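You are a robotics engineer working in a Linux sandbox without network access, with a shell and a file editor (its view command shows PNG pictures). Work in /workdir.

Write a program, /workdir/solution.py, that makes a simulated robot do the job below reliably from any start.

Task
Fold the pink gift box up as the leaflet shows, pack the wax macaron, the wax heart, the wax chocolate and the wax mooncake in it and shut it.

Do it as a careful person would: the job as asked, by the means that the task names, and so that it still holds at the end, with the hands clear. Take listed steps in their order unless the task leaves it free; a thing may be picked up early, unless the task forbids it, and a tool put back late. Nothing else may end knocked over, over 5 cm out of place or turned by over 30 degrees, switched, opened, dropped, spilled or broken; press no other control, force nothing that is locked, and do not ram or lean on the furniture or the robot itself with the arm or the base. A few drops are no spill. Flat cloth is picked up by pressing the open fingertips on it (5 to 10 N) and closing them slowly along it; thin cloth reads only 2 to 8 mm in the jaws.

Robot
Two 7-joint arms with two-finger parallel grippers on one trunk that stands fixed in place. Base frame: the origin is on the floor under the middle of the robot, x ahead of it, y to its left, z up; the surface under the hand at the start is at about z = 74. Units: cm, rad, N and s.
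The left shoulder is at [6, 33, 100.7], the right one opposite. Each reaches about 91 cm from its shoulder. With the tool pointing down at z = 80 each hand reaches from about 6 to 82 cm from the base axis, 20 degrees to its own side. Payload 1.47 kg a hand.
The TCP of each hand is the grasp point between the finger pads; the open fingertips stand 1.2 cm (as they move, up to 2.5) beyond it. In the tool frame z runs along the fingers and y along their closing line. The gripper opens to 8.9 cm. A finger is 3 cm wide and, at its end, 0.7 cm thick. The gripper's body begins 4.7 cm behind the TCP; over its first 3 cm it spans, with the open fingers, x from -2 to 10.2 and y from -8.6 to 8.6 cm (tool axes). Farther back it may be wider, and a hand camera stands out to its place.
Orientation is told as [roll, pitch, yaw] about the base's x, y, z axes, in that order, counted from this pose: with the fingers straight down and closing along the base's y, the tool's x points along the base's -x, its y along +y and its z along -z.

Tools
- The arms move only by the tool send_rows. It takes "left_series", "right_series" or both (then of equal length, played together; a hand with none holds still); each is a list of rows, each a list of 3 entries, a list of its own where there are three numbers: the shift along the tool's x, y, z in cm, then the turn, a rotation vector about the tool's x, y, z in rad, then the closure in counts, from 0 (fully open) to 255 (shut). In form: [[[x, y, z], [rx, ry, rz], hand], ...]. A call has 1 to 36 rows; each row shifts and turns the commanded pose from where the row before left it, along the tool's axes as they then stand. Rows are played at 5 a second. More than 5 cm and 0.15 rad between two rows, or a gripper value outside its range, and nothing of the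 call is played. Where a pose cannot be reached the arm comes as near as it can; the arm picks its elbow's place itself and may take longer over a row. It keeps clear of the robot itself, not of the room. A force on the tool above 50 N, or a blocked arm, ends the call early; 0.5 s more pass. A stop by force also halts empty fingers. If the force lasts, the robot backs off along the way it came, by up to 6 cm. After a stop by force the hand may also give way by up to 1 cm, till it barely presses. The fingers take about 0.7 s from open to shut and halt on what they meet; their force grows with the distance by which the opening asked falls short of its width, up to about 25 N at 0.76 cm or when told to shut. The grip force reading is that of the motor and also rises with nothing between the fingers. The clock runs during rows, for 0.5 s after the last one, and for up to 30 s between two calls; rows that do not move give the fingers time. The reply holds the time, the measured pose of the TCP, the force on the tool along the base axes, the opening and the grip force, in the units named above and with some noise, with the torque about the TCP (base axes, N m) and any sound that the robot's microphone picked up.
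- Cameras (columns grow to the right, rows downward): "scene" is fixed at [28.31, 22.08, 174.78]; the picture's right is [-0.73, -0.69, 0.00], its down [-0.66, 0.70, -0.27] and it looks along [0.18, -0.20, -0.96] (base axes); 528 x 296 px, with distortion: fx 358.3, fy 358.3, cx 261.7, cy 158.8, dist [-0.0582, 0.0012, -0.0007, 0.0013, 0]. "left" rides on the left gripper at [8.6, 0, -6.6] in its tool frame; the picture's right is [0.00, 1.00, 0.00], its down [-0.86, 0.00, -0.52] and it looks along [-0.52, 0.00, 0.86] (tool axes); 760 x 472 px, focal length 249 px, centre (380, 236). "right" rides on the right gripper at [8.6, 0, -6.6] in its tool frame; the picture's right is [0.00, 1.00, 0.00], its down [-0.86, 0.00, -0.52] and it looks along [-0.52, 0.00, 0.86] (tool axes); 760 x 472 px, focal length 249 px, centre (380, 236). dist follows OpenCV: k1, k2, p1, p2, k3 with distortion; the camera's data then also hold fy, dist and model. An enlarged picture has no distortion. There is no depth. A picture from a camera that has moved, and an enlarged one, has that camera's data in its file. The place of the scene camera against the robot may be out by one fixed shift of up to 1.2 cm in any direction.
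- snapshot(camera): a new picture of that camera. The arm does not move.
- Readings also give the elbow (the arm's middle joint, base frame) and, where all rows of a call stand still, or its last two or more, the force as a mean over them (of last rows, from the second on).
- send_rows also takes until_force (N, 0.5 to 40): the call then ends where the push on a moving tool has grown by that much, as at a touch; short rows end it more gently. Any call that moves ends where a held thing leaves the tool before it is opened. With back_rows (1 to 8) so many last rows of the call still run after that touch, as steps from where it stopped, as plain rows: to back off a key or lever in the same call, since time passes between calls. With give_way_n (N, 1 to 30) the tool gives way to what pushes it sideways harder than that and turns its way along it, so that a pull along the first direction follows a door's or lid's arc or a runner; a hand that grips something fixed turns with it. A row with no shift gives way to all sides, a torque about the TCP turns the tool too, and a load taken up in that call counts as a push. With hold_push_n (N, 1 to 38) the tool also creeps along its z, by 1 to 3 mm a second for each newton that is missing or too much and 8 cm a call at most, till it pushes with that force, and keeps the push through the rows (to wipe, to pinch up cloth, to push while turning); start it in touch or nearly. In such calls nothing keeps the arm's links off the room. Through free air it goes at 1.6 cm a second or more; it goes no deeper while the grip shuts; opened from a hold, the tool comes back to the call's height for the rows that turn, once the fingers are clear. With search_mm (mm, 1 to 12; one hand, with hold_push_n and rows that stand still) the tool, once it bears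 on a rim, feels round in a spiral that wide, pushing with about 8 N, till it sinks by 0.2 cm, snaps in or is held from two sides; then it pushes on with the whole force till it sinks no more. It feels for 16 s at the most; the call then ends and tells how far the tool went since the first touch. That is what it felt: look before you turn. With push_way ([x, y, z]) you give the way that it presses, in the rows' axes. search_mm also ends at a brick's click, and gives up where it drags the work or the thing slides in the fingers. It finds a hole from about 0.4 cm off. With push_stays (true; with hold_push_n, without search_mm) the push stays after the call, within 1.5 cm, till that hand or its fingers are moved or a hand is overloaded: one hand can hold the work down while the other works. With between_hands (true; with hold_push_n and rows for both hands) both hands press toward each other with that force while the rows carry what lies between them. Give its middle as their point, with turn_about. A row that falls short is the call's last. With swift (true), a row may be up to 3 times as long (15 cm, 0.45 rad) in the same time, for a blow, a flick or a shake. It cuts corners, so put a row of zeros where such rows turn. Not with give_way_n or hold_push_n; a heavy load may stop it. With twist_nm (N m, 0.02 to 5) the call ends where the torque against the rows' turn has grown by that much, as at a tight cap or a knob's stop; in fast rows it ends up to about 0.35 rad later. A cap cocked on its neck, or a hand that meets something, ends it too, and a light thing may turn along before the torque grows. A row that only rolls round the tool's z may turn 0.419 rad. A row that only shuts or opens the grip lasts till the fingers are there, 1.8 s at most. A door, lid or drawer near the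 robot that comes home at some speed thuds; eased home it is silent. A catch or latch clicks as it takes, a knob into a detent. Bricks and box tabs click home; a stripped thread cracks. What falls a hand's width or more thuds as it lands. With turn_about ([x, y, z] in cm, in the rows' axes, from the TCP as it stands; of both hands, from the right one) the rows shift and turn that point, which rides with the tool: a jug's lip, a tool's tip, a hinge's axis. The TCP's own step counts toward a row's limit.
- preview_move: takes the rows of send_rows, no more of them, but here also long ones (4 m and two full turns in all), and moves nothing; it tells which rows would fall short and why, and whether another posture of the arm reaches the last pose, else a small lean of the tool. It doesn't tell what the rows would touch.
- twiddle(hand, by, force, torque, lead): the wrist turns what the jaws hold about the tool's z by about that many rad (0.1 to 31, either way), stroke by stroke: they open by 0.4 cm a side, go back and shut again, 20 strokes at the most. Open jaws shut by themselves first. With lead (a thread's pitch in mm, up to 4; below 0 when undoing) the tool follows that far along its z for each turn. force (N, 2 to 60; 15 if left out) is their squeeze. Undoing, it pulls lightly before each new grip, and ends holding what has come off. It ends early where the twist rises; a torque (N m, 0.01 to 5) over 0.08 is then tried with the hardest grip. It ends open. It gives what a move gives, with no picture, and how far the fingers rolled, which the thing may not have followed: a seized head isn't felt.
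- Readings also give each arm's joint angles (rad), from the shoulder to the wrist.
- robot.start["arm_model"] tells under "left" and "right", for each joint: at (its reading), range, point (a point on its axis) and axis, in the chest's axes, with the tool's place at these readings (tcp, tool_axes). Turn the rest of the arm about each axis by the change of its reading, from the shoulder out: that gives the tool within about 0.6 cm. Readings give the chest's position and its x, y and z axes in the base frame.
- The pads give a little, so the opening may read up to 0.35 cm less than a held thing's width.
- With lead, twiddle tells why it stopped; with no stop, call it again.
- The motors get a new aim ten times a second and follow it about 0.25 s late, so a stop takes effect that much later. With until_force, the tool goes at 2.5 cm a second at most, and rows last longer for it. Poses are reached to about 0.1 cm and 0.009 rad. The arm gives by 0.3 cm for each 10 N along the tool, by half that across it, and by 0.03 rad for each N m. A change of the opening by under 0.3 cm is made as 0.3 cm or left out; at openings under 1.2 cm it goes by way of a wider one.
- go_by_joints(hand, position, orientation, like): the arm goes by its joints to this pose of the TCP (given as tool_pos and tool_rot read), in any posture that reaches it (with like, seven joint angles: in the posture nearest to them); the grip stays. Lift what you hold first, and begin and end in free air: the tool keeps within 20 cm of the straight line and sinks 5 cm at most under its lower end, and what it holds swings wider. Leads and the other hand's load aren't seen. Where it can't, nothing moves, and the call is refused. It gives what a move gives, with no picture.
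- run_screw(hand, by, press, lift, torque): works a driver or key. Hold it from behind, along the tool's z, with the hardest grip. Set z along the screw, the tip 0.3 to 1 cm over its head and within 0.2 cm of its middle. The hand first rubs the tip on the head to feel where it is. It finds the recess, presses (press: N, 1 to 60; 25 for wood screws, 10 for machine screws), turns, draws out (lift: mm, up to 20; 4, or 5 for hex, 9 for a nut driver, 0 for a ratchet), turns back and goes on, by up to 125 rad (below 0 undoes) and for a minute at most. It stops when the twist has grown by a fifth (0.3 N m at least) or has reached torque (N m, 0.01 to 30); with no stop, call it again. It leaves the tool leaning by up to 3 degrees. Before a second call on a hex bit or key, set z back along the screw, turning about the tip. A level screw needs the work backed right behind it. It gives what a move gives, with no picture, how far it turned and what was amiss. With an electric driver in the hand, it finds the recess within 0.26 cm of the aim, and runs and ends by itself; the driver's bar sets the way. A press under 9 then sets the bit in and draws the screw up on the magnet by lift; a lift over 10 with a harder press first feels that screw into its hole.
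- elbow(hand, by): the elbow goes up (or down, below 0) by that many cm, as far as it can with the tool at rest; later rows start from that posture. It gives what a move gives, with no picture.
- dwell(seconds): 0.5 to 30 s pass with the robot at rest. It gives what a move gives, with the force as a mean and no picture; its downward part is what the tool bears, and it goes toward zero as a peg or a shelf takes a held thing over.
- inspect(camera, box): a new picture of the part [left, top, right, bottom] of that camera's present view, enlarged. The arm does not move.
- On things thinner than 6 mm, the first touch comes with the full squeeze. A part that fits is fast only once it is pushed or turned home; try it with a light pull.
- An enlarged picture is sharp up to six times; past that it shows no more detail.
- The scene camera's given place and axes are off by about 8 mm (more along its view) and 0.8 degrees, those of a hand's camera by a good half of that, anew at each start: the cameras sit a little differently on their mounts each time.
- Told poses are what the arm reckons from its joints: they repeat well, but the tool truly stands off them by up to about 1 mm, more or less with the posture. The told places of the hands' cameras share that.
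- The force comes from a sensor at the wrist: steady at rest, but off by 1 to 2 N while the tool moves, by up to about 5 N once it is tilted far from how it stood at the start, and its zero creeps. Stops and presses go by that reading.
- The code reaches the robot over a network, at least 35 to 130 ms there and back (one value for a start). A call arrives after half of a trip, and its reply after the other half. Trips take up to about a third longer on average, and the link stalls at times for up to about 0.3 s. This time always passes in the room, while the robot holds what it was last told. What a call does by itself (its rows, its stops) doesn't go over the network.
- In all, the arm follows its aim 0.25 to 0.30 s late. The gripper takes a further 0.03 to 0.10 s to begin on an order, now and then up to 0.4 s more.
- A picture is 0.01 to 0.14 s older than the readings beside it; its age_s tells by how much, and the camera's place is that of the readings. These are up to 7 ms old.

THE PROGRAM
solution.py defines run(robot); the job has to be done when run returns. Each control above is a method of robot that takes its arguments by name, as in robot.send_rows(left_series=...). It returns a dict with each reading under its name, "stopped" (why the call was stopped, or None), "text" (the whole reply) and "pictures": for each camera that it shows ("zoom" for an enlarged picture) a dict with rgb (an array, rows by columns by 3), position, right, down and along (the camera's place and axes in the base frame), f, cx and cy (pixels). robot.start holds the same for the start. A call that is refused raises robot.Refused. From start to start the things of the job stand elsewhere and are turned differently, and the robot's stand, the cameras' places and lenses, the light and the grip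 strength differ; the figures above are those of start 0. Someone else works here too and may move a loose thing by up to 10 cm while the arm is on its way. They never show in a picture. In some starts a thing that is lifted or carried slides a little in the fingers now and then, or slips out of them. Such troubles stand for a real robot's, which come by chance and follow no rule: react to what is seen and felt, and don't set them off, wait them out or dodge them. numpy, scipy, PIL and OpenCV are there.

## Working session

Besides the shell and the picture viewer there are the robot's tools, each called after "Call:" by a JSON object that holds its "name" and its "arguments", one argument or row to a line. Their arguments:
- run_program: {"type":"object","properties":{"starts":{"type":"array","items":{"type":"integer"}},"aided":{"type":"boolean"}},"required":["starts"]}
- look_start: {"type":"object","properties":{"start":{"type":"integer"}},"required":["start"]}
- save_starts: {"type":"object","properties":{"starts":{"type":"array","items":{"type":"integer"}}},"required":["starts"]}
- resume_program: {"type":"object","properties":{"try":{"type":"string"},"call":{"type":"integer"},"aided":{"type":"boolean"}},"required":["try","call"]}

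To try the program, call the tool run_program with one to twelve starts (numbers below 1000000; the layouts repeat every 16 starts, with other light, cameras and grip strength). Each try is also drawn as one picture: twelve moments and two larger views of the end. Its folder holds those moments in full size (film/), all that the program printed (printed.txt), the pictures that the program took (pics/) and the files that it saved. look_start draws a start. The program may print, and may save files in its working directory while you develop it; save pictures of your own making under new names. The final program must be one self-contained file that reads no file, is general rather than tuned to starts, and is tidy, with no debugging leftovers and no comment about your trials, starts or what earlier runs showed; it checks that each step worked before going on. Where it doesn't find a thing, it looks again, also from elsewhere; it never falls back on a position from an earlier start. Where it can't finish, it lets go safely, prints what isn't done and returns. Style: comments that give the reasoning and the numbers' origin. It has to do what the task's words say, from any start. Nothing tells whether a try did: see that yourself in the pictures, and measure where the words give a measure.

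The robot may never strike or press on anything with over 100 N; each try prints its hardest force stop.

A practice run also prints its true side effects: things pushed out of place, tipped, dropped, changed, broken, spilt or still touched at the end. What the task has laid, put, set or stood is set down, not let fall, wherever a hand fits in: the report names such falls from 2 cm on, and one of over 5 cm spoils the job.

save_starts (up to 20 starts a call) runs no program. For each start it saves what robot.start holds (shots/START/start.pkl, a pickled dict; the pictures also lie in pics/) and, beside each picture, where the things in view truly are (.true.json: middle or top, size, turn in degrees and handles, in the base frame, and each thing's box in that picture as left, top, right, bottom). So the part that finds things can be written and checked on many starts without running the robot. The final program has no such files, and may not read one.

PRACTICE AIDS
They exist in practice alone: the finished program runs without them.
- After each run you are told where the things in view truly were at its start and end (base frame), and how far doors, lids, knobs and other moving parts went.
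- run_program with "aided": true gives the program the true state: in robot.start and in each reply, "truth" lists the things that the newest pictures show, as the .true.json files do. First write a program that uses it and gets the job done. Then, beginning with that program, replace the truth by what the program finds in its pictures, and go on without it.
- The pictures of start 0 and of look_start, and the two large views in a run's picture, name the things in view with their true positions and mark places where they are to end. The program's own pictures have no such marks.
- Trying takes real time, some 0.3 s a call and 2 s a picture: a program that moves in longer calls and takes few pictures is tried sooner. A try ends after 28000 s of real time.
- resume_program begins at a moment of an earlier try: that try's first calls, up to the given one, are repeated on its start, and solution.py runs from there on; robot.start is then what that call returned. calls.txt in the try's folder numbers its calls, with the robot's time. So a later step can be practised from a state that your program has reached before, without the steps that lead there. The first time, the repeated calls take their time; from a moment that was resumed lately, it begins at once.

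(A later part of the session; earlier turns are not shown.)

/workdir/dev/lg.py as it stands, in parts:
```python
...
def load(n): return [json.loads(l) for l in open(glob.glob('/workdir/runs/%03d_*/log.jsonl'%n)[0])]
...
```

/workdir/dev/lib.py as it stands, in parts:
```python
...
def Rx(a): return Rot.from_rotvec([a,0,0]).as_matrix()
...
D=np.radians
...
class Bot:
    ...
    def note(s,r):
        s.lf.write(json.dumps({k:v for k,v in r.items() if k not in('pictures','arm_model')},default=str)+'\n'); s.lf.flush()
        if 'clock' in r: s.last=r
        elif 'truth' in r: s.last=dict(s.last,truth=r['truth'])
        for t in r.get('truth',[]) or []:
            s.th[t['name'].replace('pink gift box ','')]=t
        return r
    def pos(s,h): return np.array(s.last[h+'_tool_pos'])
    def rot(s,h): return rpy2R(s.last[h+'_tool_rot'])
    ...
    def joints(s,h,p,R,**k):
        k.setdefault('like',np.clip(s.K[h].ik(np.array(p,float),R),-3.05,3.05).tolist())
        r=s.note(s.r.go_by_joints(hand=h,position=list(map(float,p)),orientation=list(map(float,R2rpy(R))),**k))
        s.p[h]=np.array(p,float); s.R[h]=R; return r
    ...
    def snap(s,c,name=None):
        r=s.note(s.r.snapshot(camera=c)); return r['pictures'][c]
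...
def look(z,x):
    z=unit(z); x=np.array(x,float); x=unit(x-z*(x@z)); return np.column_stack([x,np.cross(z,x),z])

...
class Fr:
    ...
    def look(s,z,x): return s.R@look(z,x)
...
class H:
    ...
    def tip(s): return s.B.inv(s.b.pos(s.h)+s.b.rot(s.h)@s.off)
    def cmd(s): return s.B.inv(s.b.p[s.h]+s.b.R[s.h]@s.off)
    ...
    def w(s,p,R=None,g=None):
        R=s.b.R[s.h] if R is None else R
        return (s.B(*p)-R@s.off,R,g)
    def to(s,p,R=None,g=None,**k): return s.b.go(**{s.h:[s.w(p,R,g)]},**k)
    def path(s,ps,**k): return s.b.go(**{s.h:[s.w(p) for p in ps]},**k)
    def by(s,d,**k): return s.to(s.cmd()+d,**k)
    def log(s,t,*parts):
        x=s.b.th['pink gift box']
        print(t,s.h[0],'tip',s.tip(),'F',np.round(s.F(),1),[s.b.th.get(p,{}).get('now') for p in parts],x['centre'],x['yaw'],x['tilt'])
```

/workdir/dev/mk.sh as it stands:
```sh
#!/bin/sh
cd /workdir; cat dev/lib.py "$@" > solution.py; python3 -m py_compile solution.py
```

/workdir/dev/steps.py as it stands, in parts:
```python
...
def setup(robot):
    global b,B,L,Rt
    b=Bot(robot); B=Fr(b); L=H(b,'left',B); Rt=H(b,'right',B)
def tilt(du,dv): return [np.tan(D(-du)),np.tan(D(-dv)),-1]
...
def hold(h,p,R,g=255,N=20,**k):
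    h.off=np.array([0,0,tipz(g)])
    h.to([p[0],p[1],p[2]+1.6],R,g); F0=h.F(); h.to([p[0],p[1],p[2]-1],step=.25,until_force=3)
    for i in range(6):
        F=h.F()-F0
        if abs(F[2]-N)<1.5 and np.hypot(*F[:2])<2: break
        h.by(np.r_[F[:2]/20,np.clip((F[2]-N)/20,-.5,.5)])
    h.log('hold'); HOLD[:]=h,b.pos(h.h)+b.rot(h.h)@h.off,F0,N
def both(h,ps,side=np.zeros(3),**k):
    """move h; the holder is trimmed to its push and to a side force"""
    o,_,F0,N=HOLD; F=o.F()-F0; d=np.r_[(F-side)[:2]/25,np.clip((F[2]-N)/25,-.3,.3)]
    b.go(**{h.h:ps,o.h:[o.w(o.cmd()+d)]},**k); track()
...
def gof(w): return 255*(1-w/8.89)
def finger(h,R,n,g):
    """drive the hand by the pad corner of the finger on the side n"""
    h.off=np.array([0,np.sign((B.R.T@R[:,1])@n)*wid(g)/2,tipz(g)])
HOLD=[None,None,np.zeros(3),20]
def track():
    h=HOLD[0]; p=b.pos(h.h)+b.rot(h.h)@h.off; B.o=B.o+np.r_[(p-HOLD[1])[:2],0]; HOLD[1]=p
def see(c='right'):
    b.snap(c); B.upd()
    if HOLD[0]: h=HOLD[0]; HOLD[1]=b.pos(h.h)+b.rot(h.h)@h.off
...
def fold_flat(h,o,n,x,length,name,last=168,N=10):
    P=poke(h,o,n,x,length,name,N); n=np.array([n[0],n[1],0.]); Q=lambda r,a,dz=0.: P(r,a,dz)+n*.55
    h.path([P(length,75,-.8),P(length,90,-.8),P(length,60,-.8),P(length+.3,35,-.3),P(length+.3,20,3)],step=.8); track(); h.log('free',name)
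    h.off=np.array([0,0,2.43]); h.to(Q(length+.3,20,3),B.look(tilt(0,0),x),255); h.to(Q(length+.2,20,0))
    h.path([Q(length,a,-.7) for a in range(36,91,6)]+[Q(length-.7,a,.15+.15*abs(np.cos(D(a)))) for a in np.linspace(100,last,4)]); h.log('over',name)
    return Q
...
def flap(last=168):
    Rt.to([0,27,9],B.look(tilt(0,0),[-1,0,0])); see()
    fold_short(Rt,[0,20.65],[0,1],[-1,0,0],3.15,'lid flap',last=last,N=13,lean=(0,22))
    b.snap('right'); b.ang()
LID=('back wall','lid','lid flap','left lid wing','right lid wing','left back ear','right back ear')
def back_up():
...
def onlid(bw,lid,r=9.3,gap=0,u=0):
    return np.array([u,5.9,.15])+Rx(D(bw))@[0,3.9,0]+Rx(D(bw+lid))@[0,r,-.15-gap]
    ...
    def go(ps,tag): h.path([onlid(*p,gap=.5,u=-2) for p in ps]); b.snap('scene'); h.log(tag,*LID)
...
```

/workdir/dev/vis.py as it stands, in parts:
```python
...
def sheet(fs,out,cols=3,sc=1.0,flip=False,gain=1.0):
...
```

```bash
cd /workdir; python3 - <<'EOF'
s=open('/workdir/dev/steps.py').read()
s=s.replace("""step=.8); track(); h.log('free',name)
    P=lambda r,a,dz=0.:P0""","""step=.8); track(); h.log('free',name)
    if last is None: return h.by([0,0,4])
    P=lambda r,a,dz=0.:P0""")
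open('/workdir/dev/steps.py','w').write(s)
EOF
cat > dev/e12.py <<'EOF'
def phase1(to=66):
    Rh=B.look(tilt(0,-35),[0,-1,0]); h=Rt
    h.off=np.array([0,0,2.43]); h.to([4,22,16]); h.to([0,25,14],B.look(tilt(0,30),[-1,0,0]),255)
    L.by([0,0,1]); L.to([-1,-2,8]); L.to([2,-7,8],Rh); see('left'); hold(L,[2,-6.8,3.8],Rh,N=15); see('left')
    h.to([-2,23,6]); h.to([-2,21.5,3.5])
    def end(bw,lid): return onlid(bw,lid,r=10.85,u=-2)+np.array([0,.75-1.2*.5,-1.2*.87])
    h.path([end(a,0) for a in range(25,91,5)]); h.log('up',*LID[:3])
    h.path([onlid(90,x,gap=.5,u=-2,r=8) for x in range(10,to+1,4)]); b.snap('left'); h.log('down',*LID[:3])
    b.note(b.r.dwell(seconds=15))
    h.path([onlid(90,x,gap=.5,u=-2,r=8) for x in range(to,-40,-6)]); b.snap('scene'); h.log('rest',*LID[:3])
def vblock():
    h=Rt; w=4.4; R=B.look(tilt(0,35),[-1,0,0]); finger(h,R,np.array([0,-1.,0]),gof(w))
    h.by([0,3,0]); h.to([-2,13,8],R,gof(w)); h.to([-2,10,7.5])
    h.path([onlid(bw,lid,gap=.3,u=-2,r=4) for bw,lid in((60,40),(70,40),(80,42),(90,45),(90,52),(90,58),(90,64),(90,68))]); b.snap('left'); h.log('v',*LID[:3])
def tuck():
    h=L; tipf=lambda lid,f:onlid(90,lid,r=10.85,gap=-.15,u=2)+Rx(D(90+lid+f))@[0,3.15,-.15]
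    h.by([0,-.5,1]); h.to([2,-12,9]); R=B.look(tilt(0,-3),[0,-1,0]); h.off=np.array([-1.55,0,2.43]); h.to([2,-10,9],R); b.snap('left'); h.log('off',*LID[:3])
    lid=b.th['lid']['now']
    h.to(tipf(lid,42)+[0,-1,-1.5])
    for f in range(42,103,6):
        p=tipf(lid,f)-[0,0,1.2]; p[2]=max(p[2],4.5); h.to(p); h.log(f,*LID[:3])
    b.snap('left')
    for i in range(8): Rt.by([0,0,-.25]); Rt.log('down',*LID[:3])
    b.snap('left'); h.by([0,-3,1])
    for i in range(3): Rt.by([0,0,-.25]); Rt.log('down',*LID[:3])
    for i in range(4): Rt.by([0,.3,.6]); Rt.log('up',*LID[:3])
    b.snap('left')
def run(robot):
    setup(robot); HOLD[:]=L,b.pos('left')+b.rot('left')@L.off,np.zeros(3),20; see('right'); flap(None); back_up(); phase1(); vblock(); tuck()
EOF
dev/mk.sh dev/steps.py dev/e12.py
```

```text
(no output)
```

Call:
{"name": "resume_program", "arguments": {
  "try": "045_start2",
  "call": 296,
  "aided": true
}}

```text
start 2: the program ran to its end; ended at 547 s after 113 calls; force stops 0; side effects: sweet box lid is still touched; picture: runs/046_start2/film.png
truly, at the start (base frame, cm): pink gift box middle [48.9, -6.1, 74.1], turned 177.0 degrees; wax macaron middle [53.3, 21.7, 75.0], turned -23.0 degrees; pink gift box inside top [48.9, -6.3, 74.3], turned 177.0 degrees; wax heart middle [69.8, 13.6, 74.9], turned -86.0 degrees; wax chocolate middle [51.3, -37.0, 74.8], turned 177.0 degrees; wax mooncake middle [69.6, -29.9, 74.9], turned -21.0 degrees; core pin middle [47.0, 30.5, 77.3], turned -90.0 degrees; pink gift box inner wall middle [49.5, 6.3, 74.1], turned to 0.0 degrees (shut 90.0, open 0.0); pink gift box right lid wing middle [39.5, -21.1, 74.1], turned to 0.0 degrees (shut 90.0, open 0.0); pink gift box wall top middle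 [49.4, 4.1, 74.1], turned to -0.0 degrees (shut 90.0, open 0.0); pink gift box right front ear middle [39.7, 2.4, 74.1], turned to -0.0 degrees (shut 90.0, open 0.0); pink gift box lid middle [48.1, -21.3, 74.1], turned to -0.0 degrees (shut 90.0, open 0.0); pink gift box front wall middle [49.3, 1.8, 74.1], turned to -0.0 degrees (shut 90.0, open 0.0); core pin middle [47.0, 34.5, 77.3], turned -90.0 degrees; pink gift box lid flap middle [47.7, -28.2, 74.1], turned to 0.0 degrees (shut 90.0, open 0.0); pink gift box right back ear middle [38.9, -13.4, 74.1], turned to 0.0 degrees (shut 90.0, open 0.0)
truly, at the end (base frame, cm): pink gift box middle [52.5, -3.6, 74.1], turned -177.0 degrees; wax macaron middle [53.3, 21.7, 75.0], turned -23.0 degrees; wax heart middle [69.8, 13.6, 74.9], turned -86.0 degrees; wax chocolate middle [51.3, -37.0, 74.8], turned 177.0 degrees; wax mooncake middle [69.6, -29.9, 74.9], turned -21.0 degrees; pink gift box lid middle [52.7, -6.6, 81.6], turned to 62.8 degrees (shut 90.0, open 0.0); pink gift box back wall middle [52.9, -10.0, 76.0], turned to 73.7 degrees (shut 90.0, open 0.0); pink gift box wall top middle [52.2, 2.0, 78.1], turned to 87.0 degrees (shut 90.0, open 0.0); pink gift box left back ear middle [58.3, -8.9, 76.1], turned to 87.9 degrees (shut 90.0, open 0.0); pink gift box front wall middle [52.1, 2.4, 76.1], turned to 89.2 degrees (shut 90.0, open 0.0); pink gift box lid flap middle [52.3, -1.2, 85.4], turned to 41.0 degrees (shut 90.0, open 0.0); pink gift box inner wall middle [52.2, 1.6, 76.2], turned to 92.0 degrees (shut 90.0, open 0.0); pink gift box left lid wing middle [59.7, -5.1, 80.8], turned to 93.7 degrees (shut 90.0, open 0.0); pink gift box left front ear middle [57.4, 2.3, 76.1], turned to 89.5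 degrees (shut 90.0, open 0.0); pink gift box left side middle [60.2, -3.1, 76.1], turned to 88.7 degrees (shut 90.0, open 0.0); pink gift box right side middle [44.8, -4.0, 76.1], turned to 88.7 degrees (shut 90.0, open 0.0)
truly, parts that move: pink gift box inner wall turns from 90 (shut) to 0 (open) degrees: 0 at the start, 0 to 92 on the way, 92 at the end; pink gift box right lid wing turns from 90 (shut) to 0 (open) degrees: 0 at the start, 0 to 159.5 on the way, 95.6 at the end; pink gift box wall top turns from 90 (shut) to 0 (open) degrees: -0 at the start, -0 to 87.4 on the way, 87 at the end; pink gift box right front ear turns from 90 (shut) to 0 (open) degrees: -0 at the start, -0 to 89.8 on the way, 89.5 at the end; pink gift box lid turns from 90 (shut) to 0 (open) degrees: -0 at the start, -3.7 to 83.8 on the way, 62.8 at the end; pink gift box front wall turns from 90 (shut) to 0 (open) degrees: -0 at the start, -0 to 89.7 on the way, 89.2 at the end; pink gift box lid flap turns from 90 (shut) to 0 (open) degrees: 0 at the start, 0 to 89.6 on the way, 41 at the end; pink gift box right back ear turns from 90 (shut) to 0 (open) degrees: 0 at the start, 0 to 90 on the way, 87.9 at the end
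.1] -178.0 0
48 l tip [ 2.01 -6.57  7.54] F [ 0.2 -0.7 -0.1] [90.6, 59.7, 41.1] [52.5, -4.4, 74.1] -178.0 0
54 l tip [ 1.98 -6.46  7.22] F [ 0.1 -0.5  0.3] [90.6, 59.7, 41.1] [52.5, -4.4, 74.1] -178.0 0
60 l tip [ 1.95 -6.36  6.93] F [ 0.2 -1.   0.1] [90.5, 59.8, 41.5] [52.5, -4.4, 74.1] -178.0 0
66 l tip [ 2.02 -6.22  6.63] F [-0.5 -2.6  0.4] [89.9, 60.4, 46.7] [52.5, -4.5, 74.1] -178.0 0
72 l tip [ 2.   -6.05  6.39] F [ 0.2 -3.   0.2] [89.5, 60.3, 52.9] [52.5, -4.5, 74.1] -178.0 0
78 l tip [ 2.   -5.85  6.08] F [-0.2 -3.3  0.5] [89.3, 60.3, 60.0] [52.5, -4.5, 74.1] -178.0 0
84 l tip [ 2.   -5.63  5.84] F [-0.6 -3.4  0.3] [89.0, 60.4, 66.6] [52.5, -4.5, 74.1] -178.0 0
90 l tip [ 2.04 -5.36  5.63] F [-0.1 -4.   0.1] [88.4, 60.8, 72.0] [52.5, -4.5, 74.1] -178.0 0
96 l tip [ 2.02 -5.05  5.45] F [ 0.1 -4.4 -0.1] [88.0, 60.8, 78.6] [52.5, -4.5, 74.1] -178.0 0
102 l tip [ 2.02 -4.81  5.34] F [-0.2 -4.7 -0.4] [87.6, 60.8, 83.6] [52.5, -4.5, 74.1] -178.0 0
down r tip [-1.89  2.56  6.21] F [3.  4.6 7.6] [87.8, 60.8, 83.9] [52.5, -4.5, 74.1] -178.0 0
down r tip [-1.92  2.49  6.17] F [ 4.5  5.1 10.8] [88.3, 60.7, 83.4] [52.5, -4.5, 74.1] -177.0 0
down r tip [-1.94  2.52  6.1 ] F [ 4.3  5.  12.9] [87.9, 62.1, 82.0] [52.5, -4.5, 74.1] -177.0 0
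down r tip [-1.97  2.53  5.95] F [ 5.5  6.2 16.2] [87.9, 63.6, 82.0] [52.6, -4.6, 74.1] -177.0 0
   >> stopped in row 1 (right hand): the held thing left the tool; the commanded pose is now the measured one
down r tip [-2.1   2.53  5.42] F [-0.1  2.2 -0.5] [89.0, 72.2, 89.6] [52.6, -4.7, 74.2] -177.0 0
down r tip [-2.11  2.52  5.34] F [0.4 3.1 1.5] [88.9, 72.2, 89.1] [52.6, -4.6, 74.1] -177.0 0
down r tip [-2.13  2.5   5.27] F [1.9 2.9 5.9] [88.9, 72.6, 88.3] [52.6, -4.6, 74.1] -177.0 0
down r tip [-2.14  2.52  5.14] F [2.6 3.8 6.7] [88.0, 75.2, 85.1] [52.7, -4.6, 74.1] -177.0 0
down r tip [-2.13  2.36  4.75] F [-0.2  0.7  3.6] [90.6, 78.3, 48.7] [52.6, -4.5, 74.1] -177.0 0
down r tip [-2.17  2.34  4.47] F [-0.1  0.6  3.9] [90.6, 82.4, 48.7] [52.7, -4.5, 74.1] -177.0 0
down r tip [-2.16  2.35  4.38] F [0.8 1.2 6.1] [90.6, 83.8, 41.3] [52.7, -4.5, 74.1] -177.0 0
up r tip [-2.06  2.67  4.69] F [ 0.4 -0.5  2.5] [87.1, 82.9, 41.0] [52.6, -4.6, 74.1] -177.0 0
up r tip [-2.12  3.1   5.22] F [ 0.1 -0.5  1.6] [84.4, 76.6, 41.0] [52.6, -4.6, 74.1] -177.0 0
up r tip [-2.04  3.42  5.8 ] F [0.4 0.8 0.9] [82.1, 68.4, 41.0] [52.5, -4.5, 74.1] -177.0 0
up r tip [-2.09  3.71  6.38] F [0.4 0.6 1.1] [73.7, 62.8, 41.0] [52.5, -3.6, 74.1] -177.0 0
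```

```bash
cd /workdir; sed -n 14,22p runs/046_start2/printed.txt | cut -c1-130; ls runs/046_start2/pics | grep png | tr '\n' ' '; grep -E "snapshot|dwell" runs/046_start2/calls.txt | tail -9 | tr '\n' ';'; python3 - <<'EOF'
import sys,glob; sys.path.insert(0,'/workdir/dev')
from vis import *
fs=sorted(glob.glob('/workdir/runs/046_start2/pics/*left.png'))[-5:-1]
sheet(fs,'/workdir/view/a.png',2,0.7,gain=1.2)
EOF
```

```text
free r tip [ 6.52 14.22 10.44] F [0.2 0.3 0.1] [21.1, -0.6, 41.3, 93.8, 95.6, 80.8, 78.9] [52.6, -4.5, 74.1] 180.0 0
hold l tip [ 1.94 -7.02  3.28] F [ 2.6 -3.1 16. ] [] [52.4, -4.5, 74.1] 180.0 0
up r tip [-1.91  6.23 13.96] F [ 0.7  0.7 -0.3] [20.4, 9.6, 41.2] [52.4, -4.5, 74.6] 180.0 4
down r tip [-1.9  -1.01  8.  ] F [-0.1  1.7  0.7] [90.7, 61.0, 41.1] [52.4, -4.5, 74.3] -180.0 2
rest r tip [-1.94 11.19 10.18] F [ 0.3 -0.2 -0.2] [50.8, 34.3, 41.1] [52.5, -4.6, 74.1] -180.0 0
v r tip [-1.81  2.33  6.08] F [-0.2  0.2  1.9] [90.6, 60.1, 41.1] [52.5, -4.4, 74.1] -179.0 0
off l tip [  1.95 -10.04   9.06] F [-0.1 -0.7  0.1] [90.6, 59.8, 41.1] [52.5, -4.4, 74.1] -178.0 0
42 l tip [ 2.01 -6.65  7.91] F [ 0.1 -0.5  0.1] [90.6, 59.8, 41.1] [52.5, -4.4, 74.1] -178.0 0
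48 l tip [ 2.01 -6.57  7.54] F [ 0.2 -0.7 -0.1] [90.6, 59.7, 41.1] [52.5, -4.4, 74.1] -178.0 0
343_right.png 345_right.png 371_right.png 384_right.png 394_scene.png 400_left.png 409_left.png 414_left.png 418_scene.png 423_left.png 427_left.png 440_left.png 449_left.png 459_left.png 361 486.4 s snapshot;366 495.4 s snapshot;367 511.0 s dwell;369 516.0 s snapshot;374 521.0 s snapshot;378 524.5 s snapshot;391 533.6 s snapshot;400 540.5 s snapshot;409 546.8 s snapshot;
```

View /workdir/view/a.png

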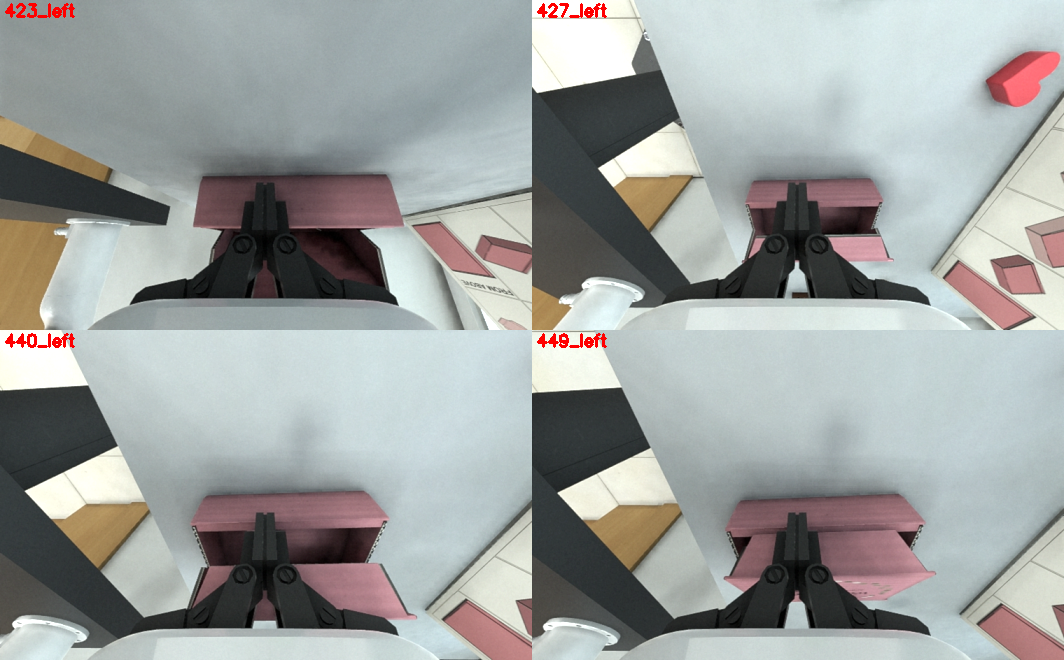

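```bash
cd /workdir; cat > dev/e13.py <<'EOF'
def run(robot):
    setup(robot); see('left'); h=L; h.off=np.array([-1.55,0,2.43]); now=lambda n:b.th[n]['now']
    tipf=lambda lid,f:onlid(90,lid,r=10.85,gap=-.15,u=2)+Rx(D(90+lid+f))@[0,3.15,-.15]
    Rt.by([0,0,-.5]); Rt.log('down',*LID[:3]); lid=now('lid')
    h.to(tipf(lid,42)+[0,-1,-1.])
    for f in range(50,140,8):
        p=tipf(lid,f)-[0,0,.8]; p[2]=max(p[2],4.45); h.to(p); h.log(f,*LID[:3])
        if now('lid flap')>97: break
    b.snap('left')
    for i in range(12):
        p=h.cmd(); p[2]=max(p[2]-.4,4.45); b.go(left=[h.w(p)],right=[Rt.w(Rt.cmd()+[0,0,-.25])]); Rt.log('down',*LID[:3])
        if now('lid')>79: break
    b.snap('left'); h.by([0,-3,1])
    for i in range(8):
        Rt.by([0,-.2,-.25]); Rt.log('down',*LID[:3])
        if now('lid')>91: break
    b.note(b.r.dwell(seconds=20))
    for i in range(4): Rt.by([0,.3,.6]); Rt.log('up',*LID[:3])
    b.note(b.r.dwell(seconds=20)); Rt.log('later',*LID[:3])
    b.snap('left')
EOF
dev/mk.sh dev/steps.py dev/e13.py
```

```text
(no output)
```

Call:
{"name": "resume_program", "arguments": {
  "try": "046_start2",
  "call": 378,
  "aided": true
}}

```text
start 2: the program ran to its end; ended at 584 s after 30 calls; force stops 0; side effects: none; picture: runs/047_start2/film.png
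truly, at the start (base frame, cm): pink gift box middle [48.9, -6.1, 74.1], turned 177.0 degrees; wax macaron middle [53.3, 21.7, 75.0], turned -23.0 degrees; pink gift box inside top [48.9, -6.3, 74.3], turned 177.0 degrees; wax heart middle [69.8, 13.6, 74.9], turned -86.0 degrees; wax chocolate middle [51.3, -37.0, 74.8], turned 177.0 degrees; wax mooncake middle [69.6, -29.9, 74.9], turned -21.0 degrees; core pin middle [47.0, 30.5, 77.3], turned -90.0 degrees; pink gift box inner wall middle [49.5, 6.3, 74.1], turned to 0.0 degrees (shut 90.0, open 0.0); pink gift box right lid wing middle [39.5, -21.1, 74.1], turned to 0.0 degrees (shut 90.0, open 0.0); pink gift box wall top middle [49.4, 4.1, 74.1], turned to -0.0 degrees (shut 90.0, open 0.0); pink gift box right front ear middle [39.7, 2.4, 74.1], turned to -0.0 degrees (shut 90.0, open 0.0); pink gift box lid middle [48.1, -21.3, 74.1], turned to -0.0 degrees (shut 90.0, open 0.0); pink gift box front wall middle [49.3, 1.8, 74.1], turned to -0.0 degrees (shut 90.0, open 0.0); core pin middle [47.0, 34.5, 77.3], turned -90.0 degrees; pink gift box lid flap middle [47.7, -28.2, 74.1], turned to 0.0 degrees (shut 90.0, open 0.0); pink gift box right back ear middle [38.9, -13.4, 74.1], turned to 0.0 degrees (shut 90.0, open 0.0)
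truly, at the end (base frame, cm): pink gift box middle [52.5, -4.1, 74.1], turned -178.0 degrees; wax macaron middle [53.3, 21.7, 75.0], turned -23.0 degrees; pink gift box inside top [52.5, -4.2, 74.3], turned -178.0 degrees; wax heart middle [69.8, 13.6, 74.9], turned -86.0 degrees; wax chocolate middle [51.3, -37.0, 74.8], turned 177.0 degrees; wax mooncake middle [69.6, -29.9, 74.9], turned -21.0 degrees; pink gift box wall top middle [52.3, 1.5, 78.1], turned to 86.9 degrees (shut 90.0, open 0.0); pink gift box back wall middle [52.7, -10.1, 76.1], turned to 86.8 degrees (shut 90.0, open 0.0); pink gift box left back ear middle [58.2, -9.5, 76.1], turned to 89.2 degrees (shut 90.0, open 0.0); pink gift box front wall middle [52.3, 1.9, 76.1], turned to 89.2 degrees (shut 90.0, open 0.0); pink gift box inner wall middle [52.3, 1.2, 76.2], turned to 92.0 degrees (shut 90.0, open 0.0); pink gift box lid flap middle [52.3, 0.7, 76.4], turned to 85.4 degrees (shut 90.0, open 0.0); pink gift box lid middle [52.5, -4.8, 78.0], turned to 93.9 degrees (shut 90.0, open 0.0); pink gift box left lid wing middle [59.6, -4.3, 76.6], turned to 93.5 degrees (shut 90.0, open 0.0); pink gift box left side middle [60.2, -3.8, 76.1], turned to 89.1 degrees (shut 90.0, open 0.0); pink gift box right side middle [44.8, -4.4, 76.1], turned to 89.1 degrees (shut 90.0, open 0.0)
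truly, parts that move: pink gift box inner wall turns from 90 (shut) to 0 (open) degrees: 0 at the start, 0 to 92 on the way, 92 at the end; pink gift box right lid wing turns from 90 (shut) to 0 (open) degrees: 0 at the start, 0 to 97.6 on the way, 95 at the end; pink gift box wall top turns from 90 (shut) to 0 (open) degrees: -0 at the start, -0 to 87.2 on the way, 86.9 at the end; pink gift box right front ear turns from 90 (shut) to 0 (open) degrees: -0 at the start, -0 to -0 on the way, -0 at the end; pink gift box lid turns from 90 (shut) to 0 (open) degrees: -0 at the start, -3.7 to 93.9 on the way, 93.9 at the end; pink gift box front wall turns from 90 (shut) to 0 (open) degrees: -0 at the start, -0 to 89.2 on the way, 89.2 at the end; pink gift box lid flap turns from 90 (shut) to 0 (open) degrees: 0 at the start, 0 to 112.7 on the way, 85.4 at the end; pink gift box right back ear turns from 90 (shut) to 0 (open) degrees: 0 at the start, 0 to 90.1 on the way, 89.2 at the end
down r tip [-1.62  4.28  4.35] F [ 0.5 -0.3  2.9] [90.3, 65.6, 41.1] [52.5, -4.4, 74.1] -178.0 0
50 l tip [ 2.08 -6.94  6.47] F [-0.1 -0.6  0. ] [90.3, 66.0, 41.1] [52.5, -4.5, 74.1] -178.0 0
58 l tip [ 2.08 -6.71  6.06] F [ 0.2 -1.5 -0.1] [89.6, 67.0, 41.2] [52.5, -4.5, 74.1] -178.0 0
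66 l tip [ 2.04 -6.5   5.79] F [ 0.6 -2.2  0.1] [88.6, 67.5, 49.1] [52.5, -4.5, 74.1] -178.0 0
74 l tip [ 2.1  -6.24  5.4 ] F [-0.3 -3.   0.1] [88.3, 68.0, 56.2] [52.5, -4.5, 74.1] -178.0 0
82 l tip [ 2.07 -5.9   5.16] F [ 0.8 -3.5 -0.1] [87.7, 68.0, 64.9] [52.5, -4.5, 74.1] -178.0 0
90 l tip [ 2.08 -5.56  4.79] F [ 0.5 -3.9  0. ] [86.8, 68.9, 72.7] [52.5, -4.5, 74.1] -178.0 0
98 l tip [ 2.09 -5.2   4.61] F [-0.4 -4.2 -0.1] [86.3, 69.1, 79.4] [52.5, -4.5, 74.1] -178.0 0
106 l tip [ 2.1  -4.82  4.48] F [-0.1 -4.4  0.2] [85.8, 69.1, 86.8] [52.5, -4.6, 74.1] -178.0 0
114 l tip [ 2.09 -4.38  4.48] F [-0.8 -4.5 -0.1] [85.5, 68.6, 94.7] [52.5, -4.6, 74.1] -178.0 0
122 l tip [ 2.08 -3.92  4.43] F [-1.1 -4.3  0. ] [85.5, 68.0, 103.6] [52.5, -4.6, 74.1] -178.0 0
down r tip [-1.73  4.5   4.42] F [2.7 4.  8.2] [86.9, 68.0, 107.4] [52.6, -4.5, 74.1] -178.0 0
down r tip [-1.77  4.46  4.12] F [2.1 3.2 7.4] [87.7, 71.3, 111.2] [52.6, -4.5, 74.1] -178.0 0
down r tip [-1.74  4.39  4.09] F [ 2.7  3.3 10.3] [88.9, 70.2, 112.7] [52.6, -4.5, 74.1] -177.0 0
down r tip [-1.77  4.48  3.82] F [ 3.2  4.1 10.7] [86.4, 76.5, 110.2] [52.6, -4.5, 74.1] -177.0 0
down r tip [-1.8   4.52  3.67] F [ 4.3  4.8 12.6] [85.0, 80.1, 108.0] [52.6, -4.6, 74.1] -177.0 0
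down r tip [-1.8   4.27  3.  ] F [-1.   1.1  3.9] [86.4, 89.7, 88.5] [52.6, -4.4, 74.1] -178.0 0
down r tip [-1.78  3.98  2.81] F [-1.1  0.8  4. ] [86.7, 92.2, 86.8] [52.6, -4.1, 74.1] -178.0 0
up r tip [-1.54  4.19  3.11] F [ 0.4 -0.  -0.3] [86.8, 93.9, 85.4] [52.5, -4.1, 74.1] -178.0 0
up r tip [-1.62  4.5   3.71] F [ 0.4  0.3 -0.1] [86.8, 93.9, 85.4] [52.5, -4.1, 74.1] -178.0 0
up r tip [-1.56  4.85  4.27] F [ 0.4 -0.1 -0.1] [86.8, 93.9, 85.4] [52.5, -4.1, 74.1] -178.0 0
up r tip [-1.64  5.09  4.94] F [ 0.4  0.2 -0.3] [86.8, 93.9, 85.4] [52.5, -4.1, 74.1] -178.0 0
later r tip [-1.65  5.08  4.91] F [ 0.4  0.1 -0.2] [86.8, 93.9, 85.4] [52.5, -4.1, 74.1] -178.0 0
```

```bash
cd /workdir
cat dev/maps.py; python3 -c "
from PIL import Image; print(Image.open('view/maps.png').size)"; python3 - <<'EOF'
import json,glob
for s in range(16):
    th={}
    for f in glob.glob(f'/workdir/shots/{s}/pics/*.true.json'):
        d=json.load(open(f)); d=d if isinstance(d,list) else d.get('things',d)
        for t in d: th[t['name']]=t
    g=lambda n:('%5.1f,%5.1f'%tuple(th[n]['centre'][:2]) if n in th else '     ?     ')
    print('%2d'%s,g('pink gift box'),'%4d'%(th['pink gift box']['yaw']%360-180) if 'pink gift box' in th else '','|',*[g('wax '+n)+' |' for n in('macaron','heart','chocolate','mooncake')],sorted(set(n for n in th if not n.startswith(('pink','wax m','wax h','wax ch'))))[:6])
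EOF
```

```text
import sys; sys.path.insert(0,'/workdir/dev')
from vis import *
import pickle
def projd(c,P):
    d=P-np.array(c['position']); z=d@np.array(c['along']); x=(d@np.array(c['right']))/z; y=(d@np.array(c['down']))/z
    if c.get('dist') is not None:
        k1,k2,p1,p2,k3=c['dist']; r=x*x+y*y; g=1+k1*r+k2*r*r
        x,y=x*g+2*p1*x*y+p2*(r+2*x*x),y*g+p1*(r+2*y*y)+2*p2*x*y
    q=np.stack([c['cx']+c['f']*x,c['cy']+c['f']*y],-1); q[z<0]=-1; return q.astype(np.float32)
ims=[]
S=3.4
for n in range(16):
    s=pickle.load(open(f'shots/{n}/start.pkl','rb'))
    Y,X=np.meshgrid(np.arange(52,-66,-1/S),np.arange(100,22,-1/S)); P=np.stack([X,Y,X*0+74],-1)
    c=s['pictures']['scene']; q=projd(c,P); im=cv2.remap(np.ascontiguousarray(c['rgb'][:,:,::-1]),q[...,0],q[...,1],cv2.INTER_CUBIC)
    im=np.clip(im*1.4,0,255).astype(np.uint8)
    th={}
    for f in glob.glob(f'shots/{n}/pics/*.true.json'):
        for t in json.load(open(f))['things']: th[t['name']]=t
    px=lambda p:(int((52-p[1])*S),int((100-p[0])*S))
    t=th['pink gift box']; a=np.radians(t['yaw']); R=np.array([[np.cos(a),-np.sin(a)],[np.sin(a),np.cos(a)]])
    half=[(7.15,-14.5),(7.8,-10.5),(10.5,-10.5),(11.6,-8.5),(11.6,8.5),(10.5,10.3),(7.3,10.3),(10.37,13.8),(10.37,19),(7.2,20.6),(5.6,23.8)]
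    pl=half+[(-u,v) for u,v in half[::-1]]
    cv2.polylines(im,[np.array([px(R@p+t['centre'][:2]) for p in pl])],True,(255,0,255),1)
    for k,col in(('macaron',(0,255,0)),('heart',(0,0,255)),('chocolate',(0,80,160)),('mooncake',(0,255,255))):
        cv2.circle(im,px(th['wax '+k]['centre']),int(2.2*S),col,2)
    for x in range(30,100,10): cv2.line(im,px((x,52)),px((x,50)),(255,255,0),1)
    for y in range(-60,60,10): cv2.line(im,px((22,y)),px((24+2*(y==0),y)),(255,255,0),1)
    cv2.putText(im,str(n),(8,20),0,.7,(0,255,255),2); ims.append(im)
cv2.imwrite('view/maps.png',np.vstack([np.hstack(ims[i:i+4]) for i in range(0,16,4)]))
(1608, 1064)
 0  49.5, -2.1   13 |  52.2, 24.7 |  64.6, 36.2 |  62.0,-28.6 |  43.3,-27.6 | ['core pin']
 1  43.9, -6.8  -12 |  34.3, 20.4 |  46.1, 23.7 |  40.8,-44.0 |  67.7,-29.0 | ['core pin']
 2  48.9, -6.1   -3 |  53.3, 21.7 |  69.8, 13.6 |  51.3,-37.0 |  69.6,-29.9 | ['core pin']
 3  65.9,-15.4  -12 |  55.5,  5.7 |  74.5,  8.1 |  53.3,-42.9 |  75.4,-29.4 | ['core pin']
 4  59.9, -5.9  -30 |  58.1, 17.1 |  75.4, 27.1 |  66.9,-28.0 |  48.8,-35.3 | ['core pin']
 5  52.0,  1.0   31 |  66.8, 24.0 |  44.8, 20.3 |  65.7,-26.1 |  54.2,-24.4 | ['core pin']
 6  58.9,  0.7    0 |  56.9, 24.2 |  70.4, 27.2 |  62.6,-31.1 |  55.1,-28.9 | ['aluminium mould carrier', 'clamp frame', 'core pin']
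 7  59.1, -0.5  -16 |  56.3, 20.9 |  69.5, 28.0 |  58.4,-31.8 |  75.9,-11.6 | ['core pin']
 8  64.3,  4.9    9 |  56.9, 24.8 |  67.6, 28.0 |  52.8,-19.4 |  46.1,-16.2 | ['core pin']
 9  46.4,  0.0   16 |  45.6, 20.5 |  54.6, 22.4 |  70.8,-28.1 |  51.2,-42.5 | ['brass thumb nut', 'core pin']
10  55.3,  0.3   33 |  55.9, 21.9 |  46.3, 19.3 |  47.9,-17.9 |  54.8,-31.8 | ['core pin']
11  47.4,  8.8   -4 |  38.9, 27.9 |  59.6, 26.6 |  47.3,-26.3 |  56.7,-31.0 | []
12  50.7,  4.9  -18 |  41.5, 26.8 |  53.2, 25.3 |  65.7,-35.4 |  68.8,-28.9 | ['core pin']
13  47.9,  1.2   14 |  37.7, 25.3 |  53.5, 25.8 |  50.7,-27.1 |  64.5,-29.8 | ['core pin']
14  63.1,  4.4  -20 |  71.9, 28.5 |  57.0, 25.4 |  53.9,-22.6 |  56.1,-28.9 | ['brass thumb nut', 'core pin', 'pin block']
15  50.9,  0.7    8 |  67.8, 24.8 |  53.1, 23.1 |  56.0,-31.1 |  66.3,-30.9 | ['core pin']
```

View /workdir/view/maps.png

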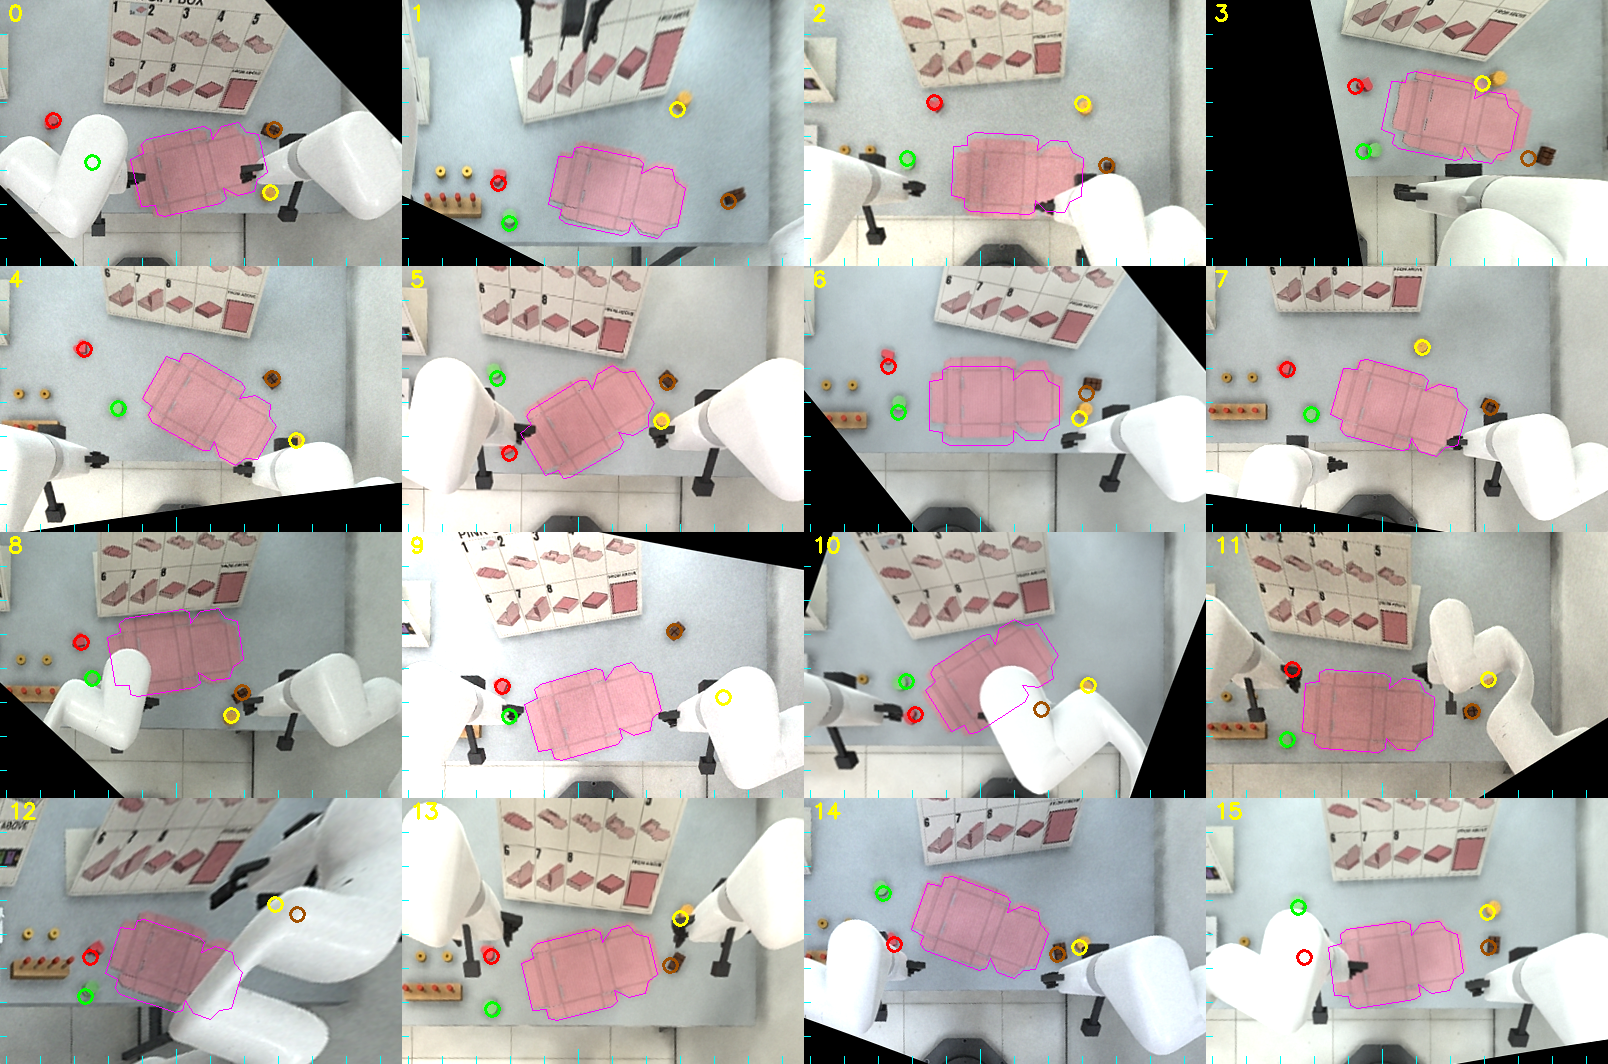

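```bash
cd /workdir
cat runs/039_start2/printed.txt | cut -c1-140 | head -12; cat > dev/e14.py <<'EOF'
LID3=('back wall','lid','lid flap','left lid wing','right lid wing')
def step6():
    Rh=B.look(tilt(0,-28),[0,-1,0]); Rr=B.look(tilt(0,0),[-1,0,0]); h=Rt
    L.by([0,0,6]); Rt.by([-6,0,4]); b.joints('right',B(0,26,14),Rr); L.to([0,-2,9],B.look(tilt(0,0),[-1,0,0])); L.to([0,-1,8],Rh,255)
    hold(L,[0,0,1.1],Rh,N=18); see()
    o=np.array([0,5.9,0]); n=np.array([0,1.,0]); length=17.9; N=5
    R=B.look(tilt(0,5),[-1,0,0]); finger(h,R,n,128)
    P=lambda r,a,dz=0.: o+n*(r*np.cos(D(a)))+Z*(r*np.sin(D(a))+dz)
    h.to(P(length+.6,0,2.5),R,128); F0=h.F(); h.to(P(length+.6,0,-.15),step=.5)
    h.to(P(length-.3,0,-.15),step=.25); ready=False; best=0
    for i in range(45):
        F=h.F()-F0; t=h.tip()-o; a=np.arctan2(t@Z,t@n); er=n*np.cos(a)+Z*np.sin(a); et=Z*np.cos(a)-n*np.sin(a)
        best=np.degrees(a)
        if best>28: break
        miss=N*(1 if best<12 else .7)-F@er
        if ready: step=(.5 if best<3 else 1.)*(miss<2)
        else: step=.05*np.clip(F[2]-2,-2,4); ready=miss<1.2 and F[2]<4
        both(h,[h.w(h.cmd()+et*step-er*np.clip(miss/13,-.2,.4))]); h.log('%.0f'%best,*LID3[:3])
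    R=B.look(tilt(0,20),[-1,0,0])
    for aa in((32,36,40),(45,50,55),(60,65,70),(75,80,85),(90,93)):
        b.go(right=[h.w(P(length,a,-min(1.8,(a-26)*.08)),R) for a in aa]); h.log(aa[-1],*LID3[:3])
    b.snap('scene'); b.note(b.r.dwell(seconds=15))
    b.go(right=[h.w(P(length,a,-1.8),R) for a in range(85,39,-5)]); b.snap('scene'); h.log('rest',*LID3[:3])
    h.by([0,1,6]); b.snap('right'); h.log('rest',*LID3[:3])
def run(robot):
    setup(robot); see('left'); step6()
EOF
dev/mk.sh dev/steps.py dev/e14.py
```

```text
hold l tip [-2.34 -0.39  1.13] F [-0.7 -0.4 17.2] [] [52.4, -4.4, 74.1] 180.0 0
grip 0.27 r tip [ 7.11 15.35  1.38] F [ 0.5 -0.1 -0. ] [0.1, -0.1, 103.5, 100.4, 97.9, 80.4, 78.9] [52.4, -4.4, 74.1] 180.0 0
15 r tip [ 7.16 14.84  3.37] F [ 0.7  1.4 -2.9] [11.6, 1.4, 103.5, 100.4, 98.0, 80.4, 78.9] [52.4, -4.4, 74.1] 180.0 0
30 r tip [ 7.16 13.83  5.39] F [ 1.4  2.4 -4.1] [25.4, 0.7, 103.5, 100.4, 97.8, 80.4, 79.3] [52.3, -4.4, 74.2] 180.0 0
45 r tip [ 7.14 12.38  7.14] F [ 2.4  3.5 -3.2] [40.8, -2.1, 103.5, 100.4, 98.1, 83.7, 83.7] [52.4, -4.4, 74.1] 180.0 0
60 r tip [ 7.14 10.56  8.46] F [ 2.8  4.3 -2.3] [54.8, -3.2, 103.5, 100.4, 97.9, 85.8, 85.8] [52.4, -4.3, 74.1] 180.0 0
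clock: 489.4
left_tool_pos: [55.08, -2.57, 77.16]
left_tool_rot: [-0.009, -0.581, -1.567]
left_contact_force: [0.5, -0.9, 17.6]
left_wrist_torque: [-0.12, 0.01, 0.04]
left_width: 0.0
```

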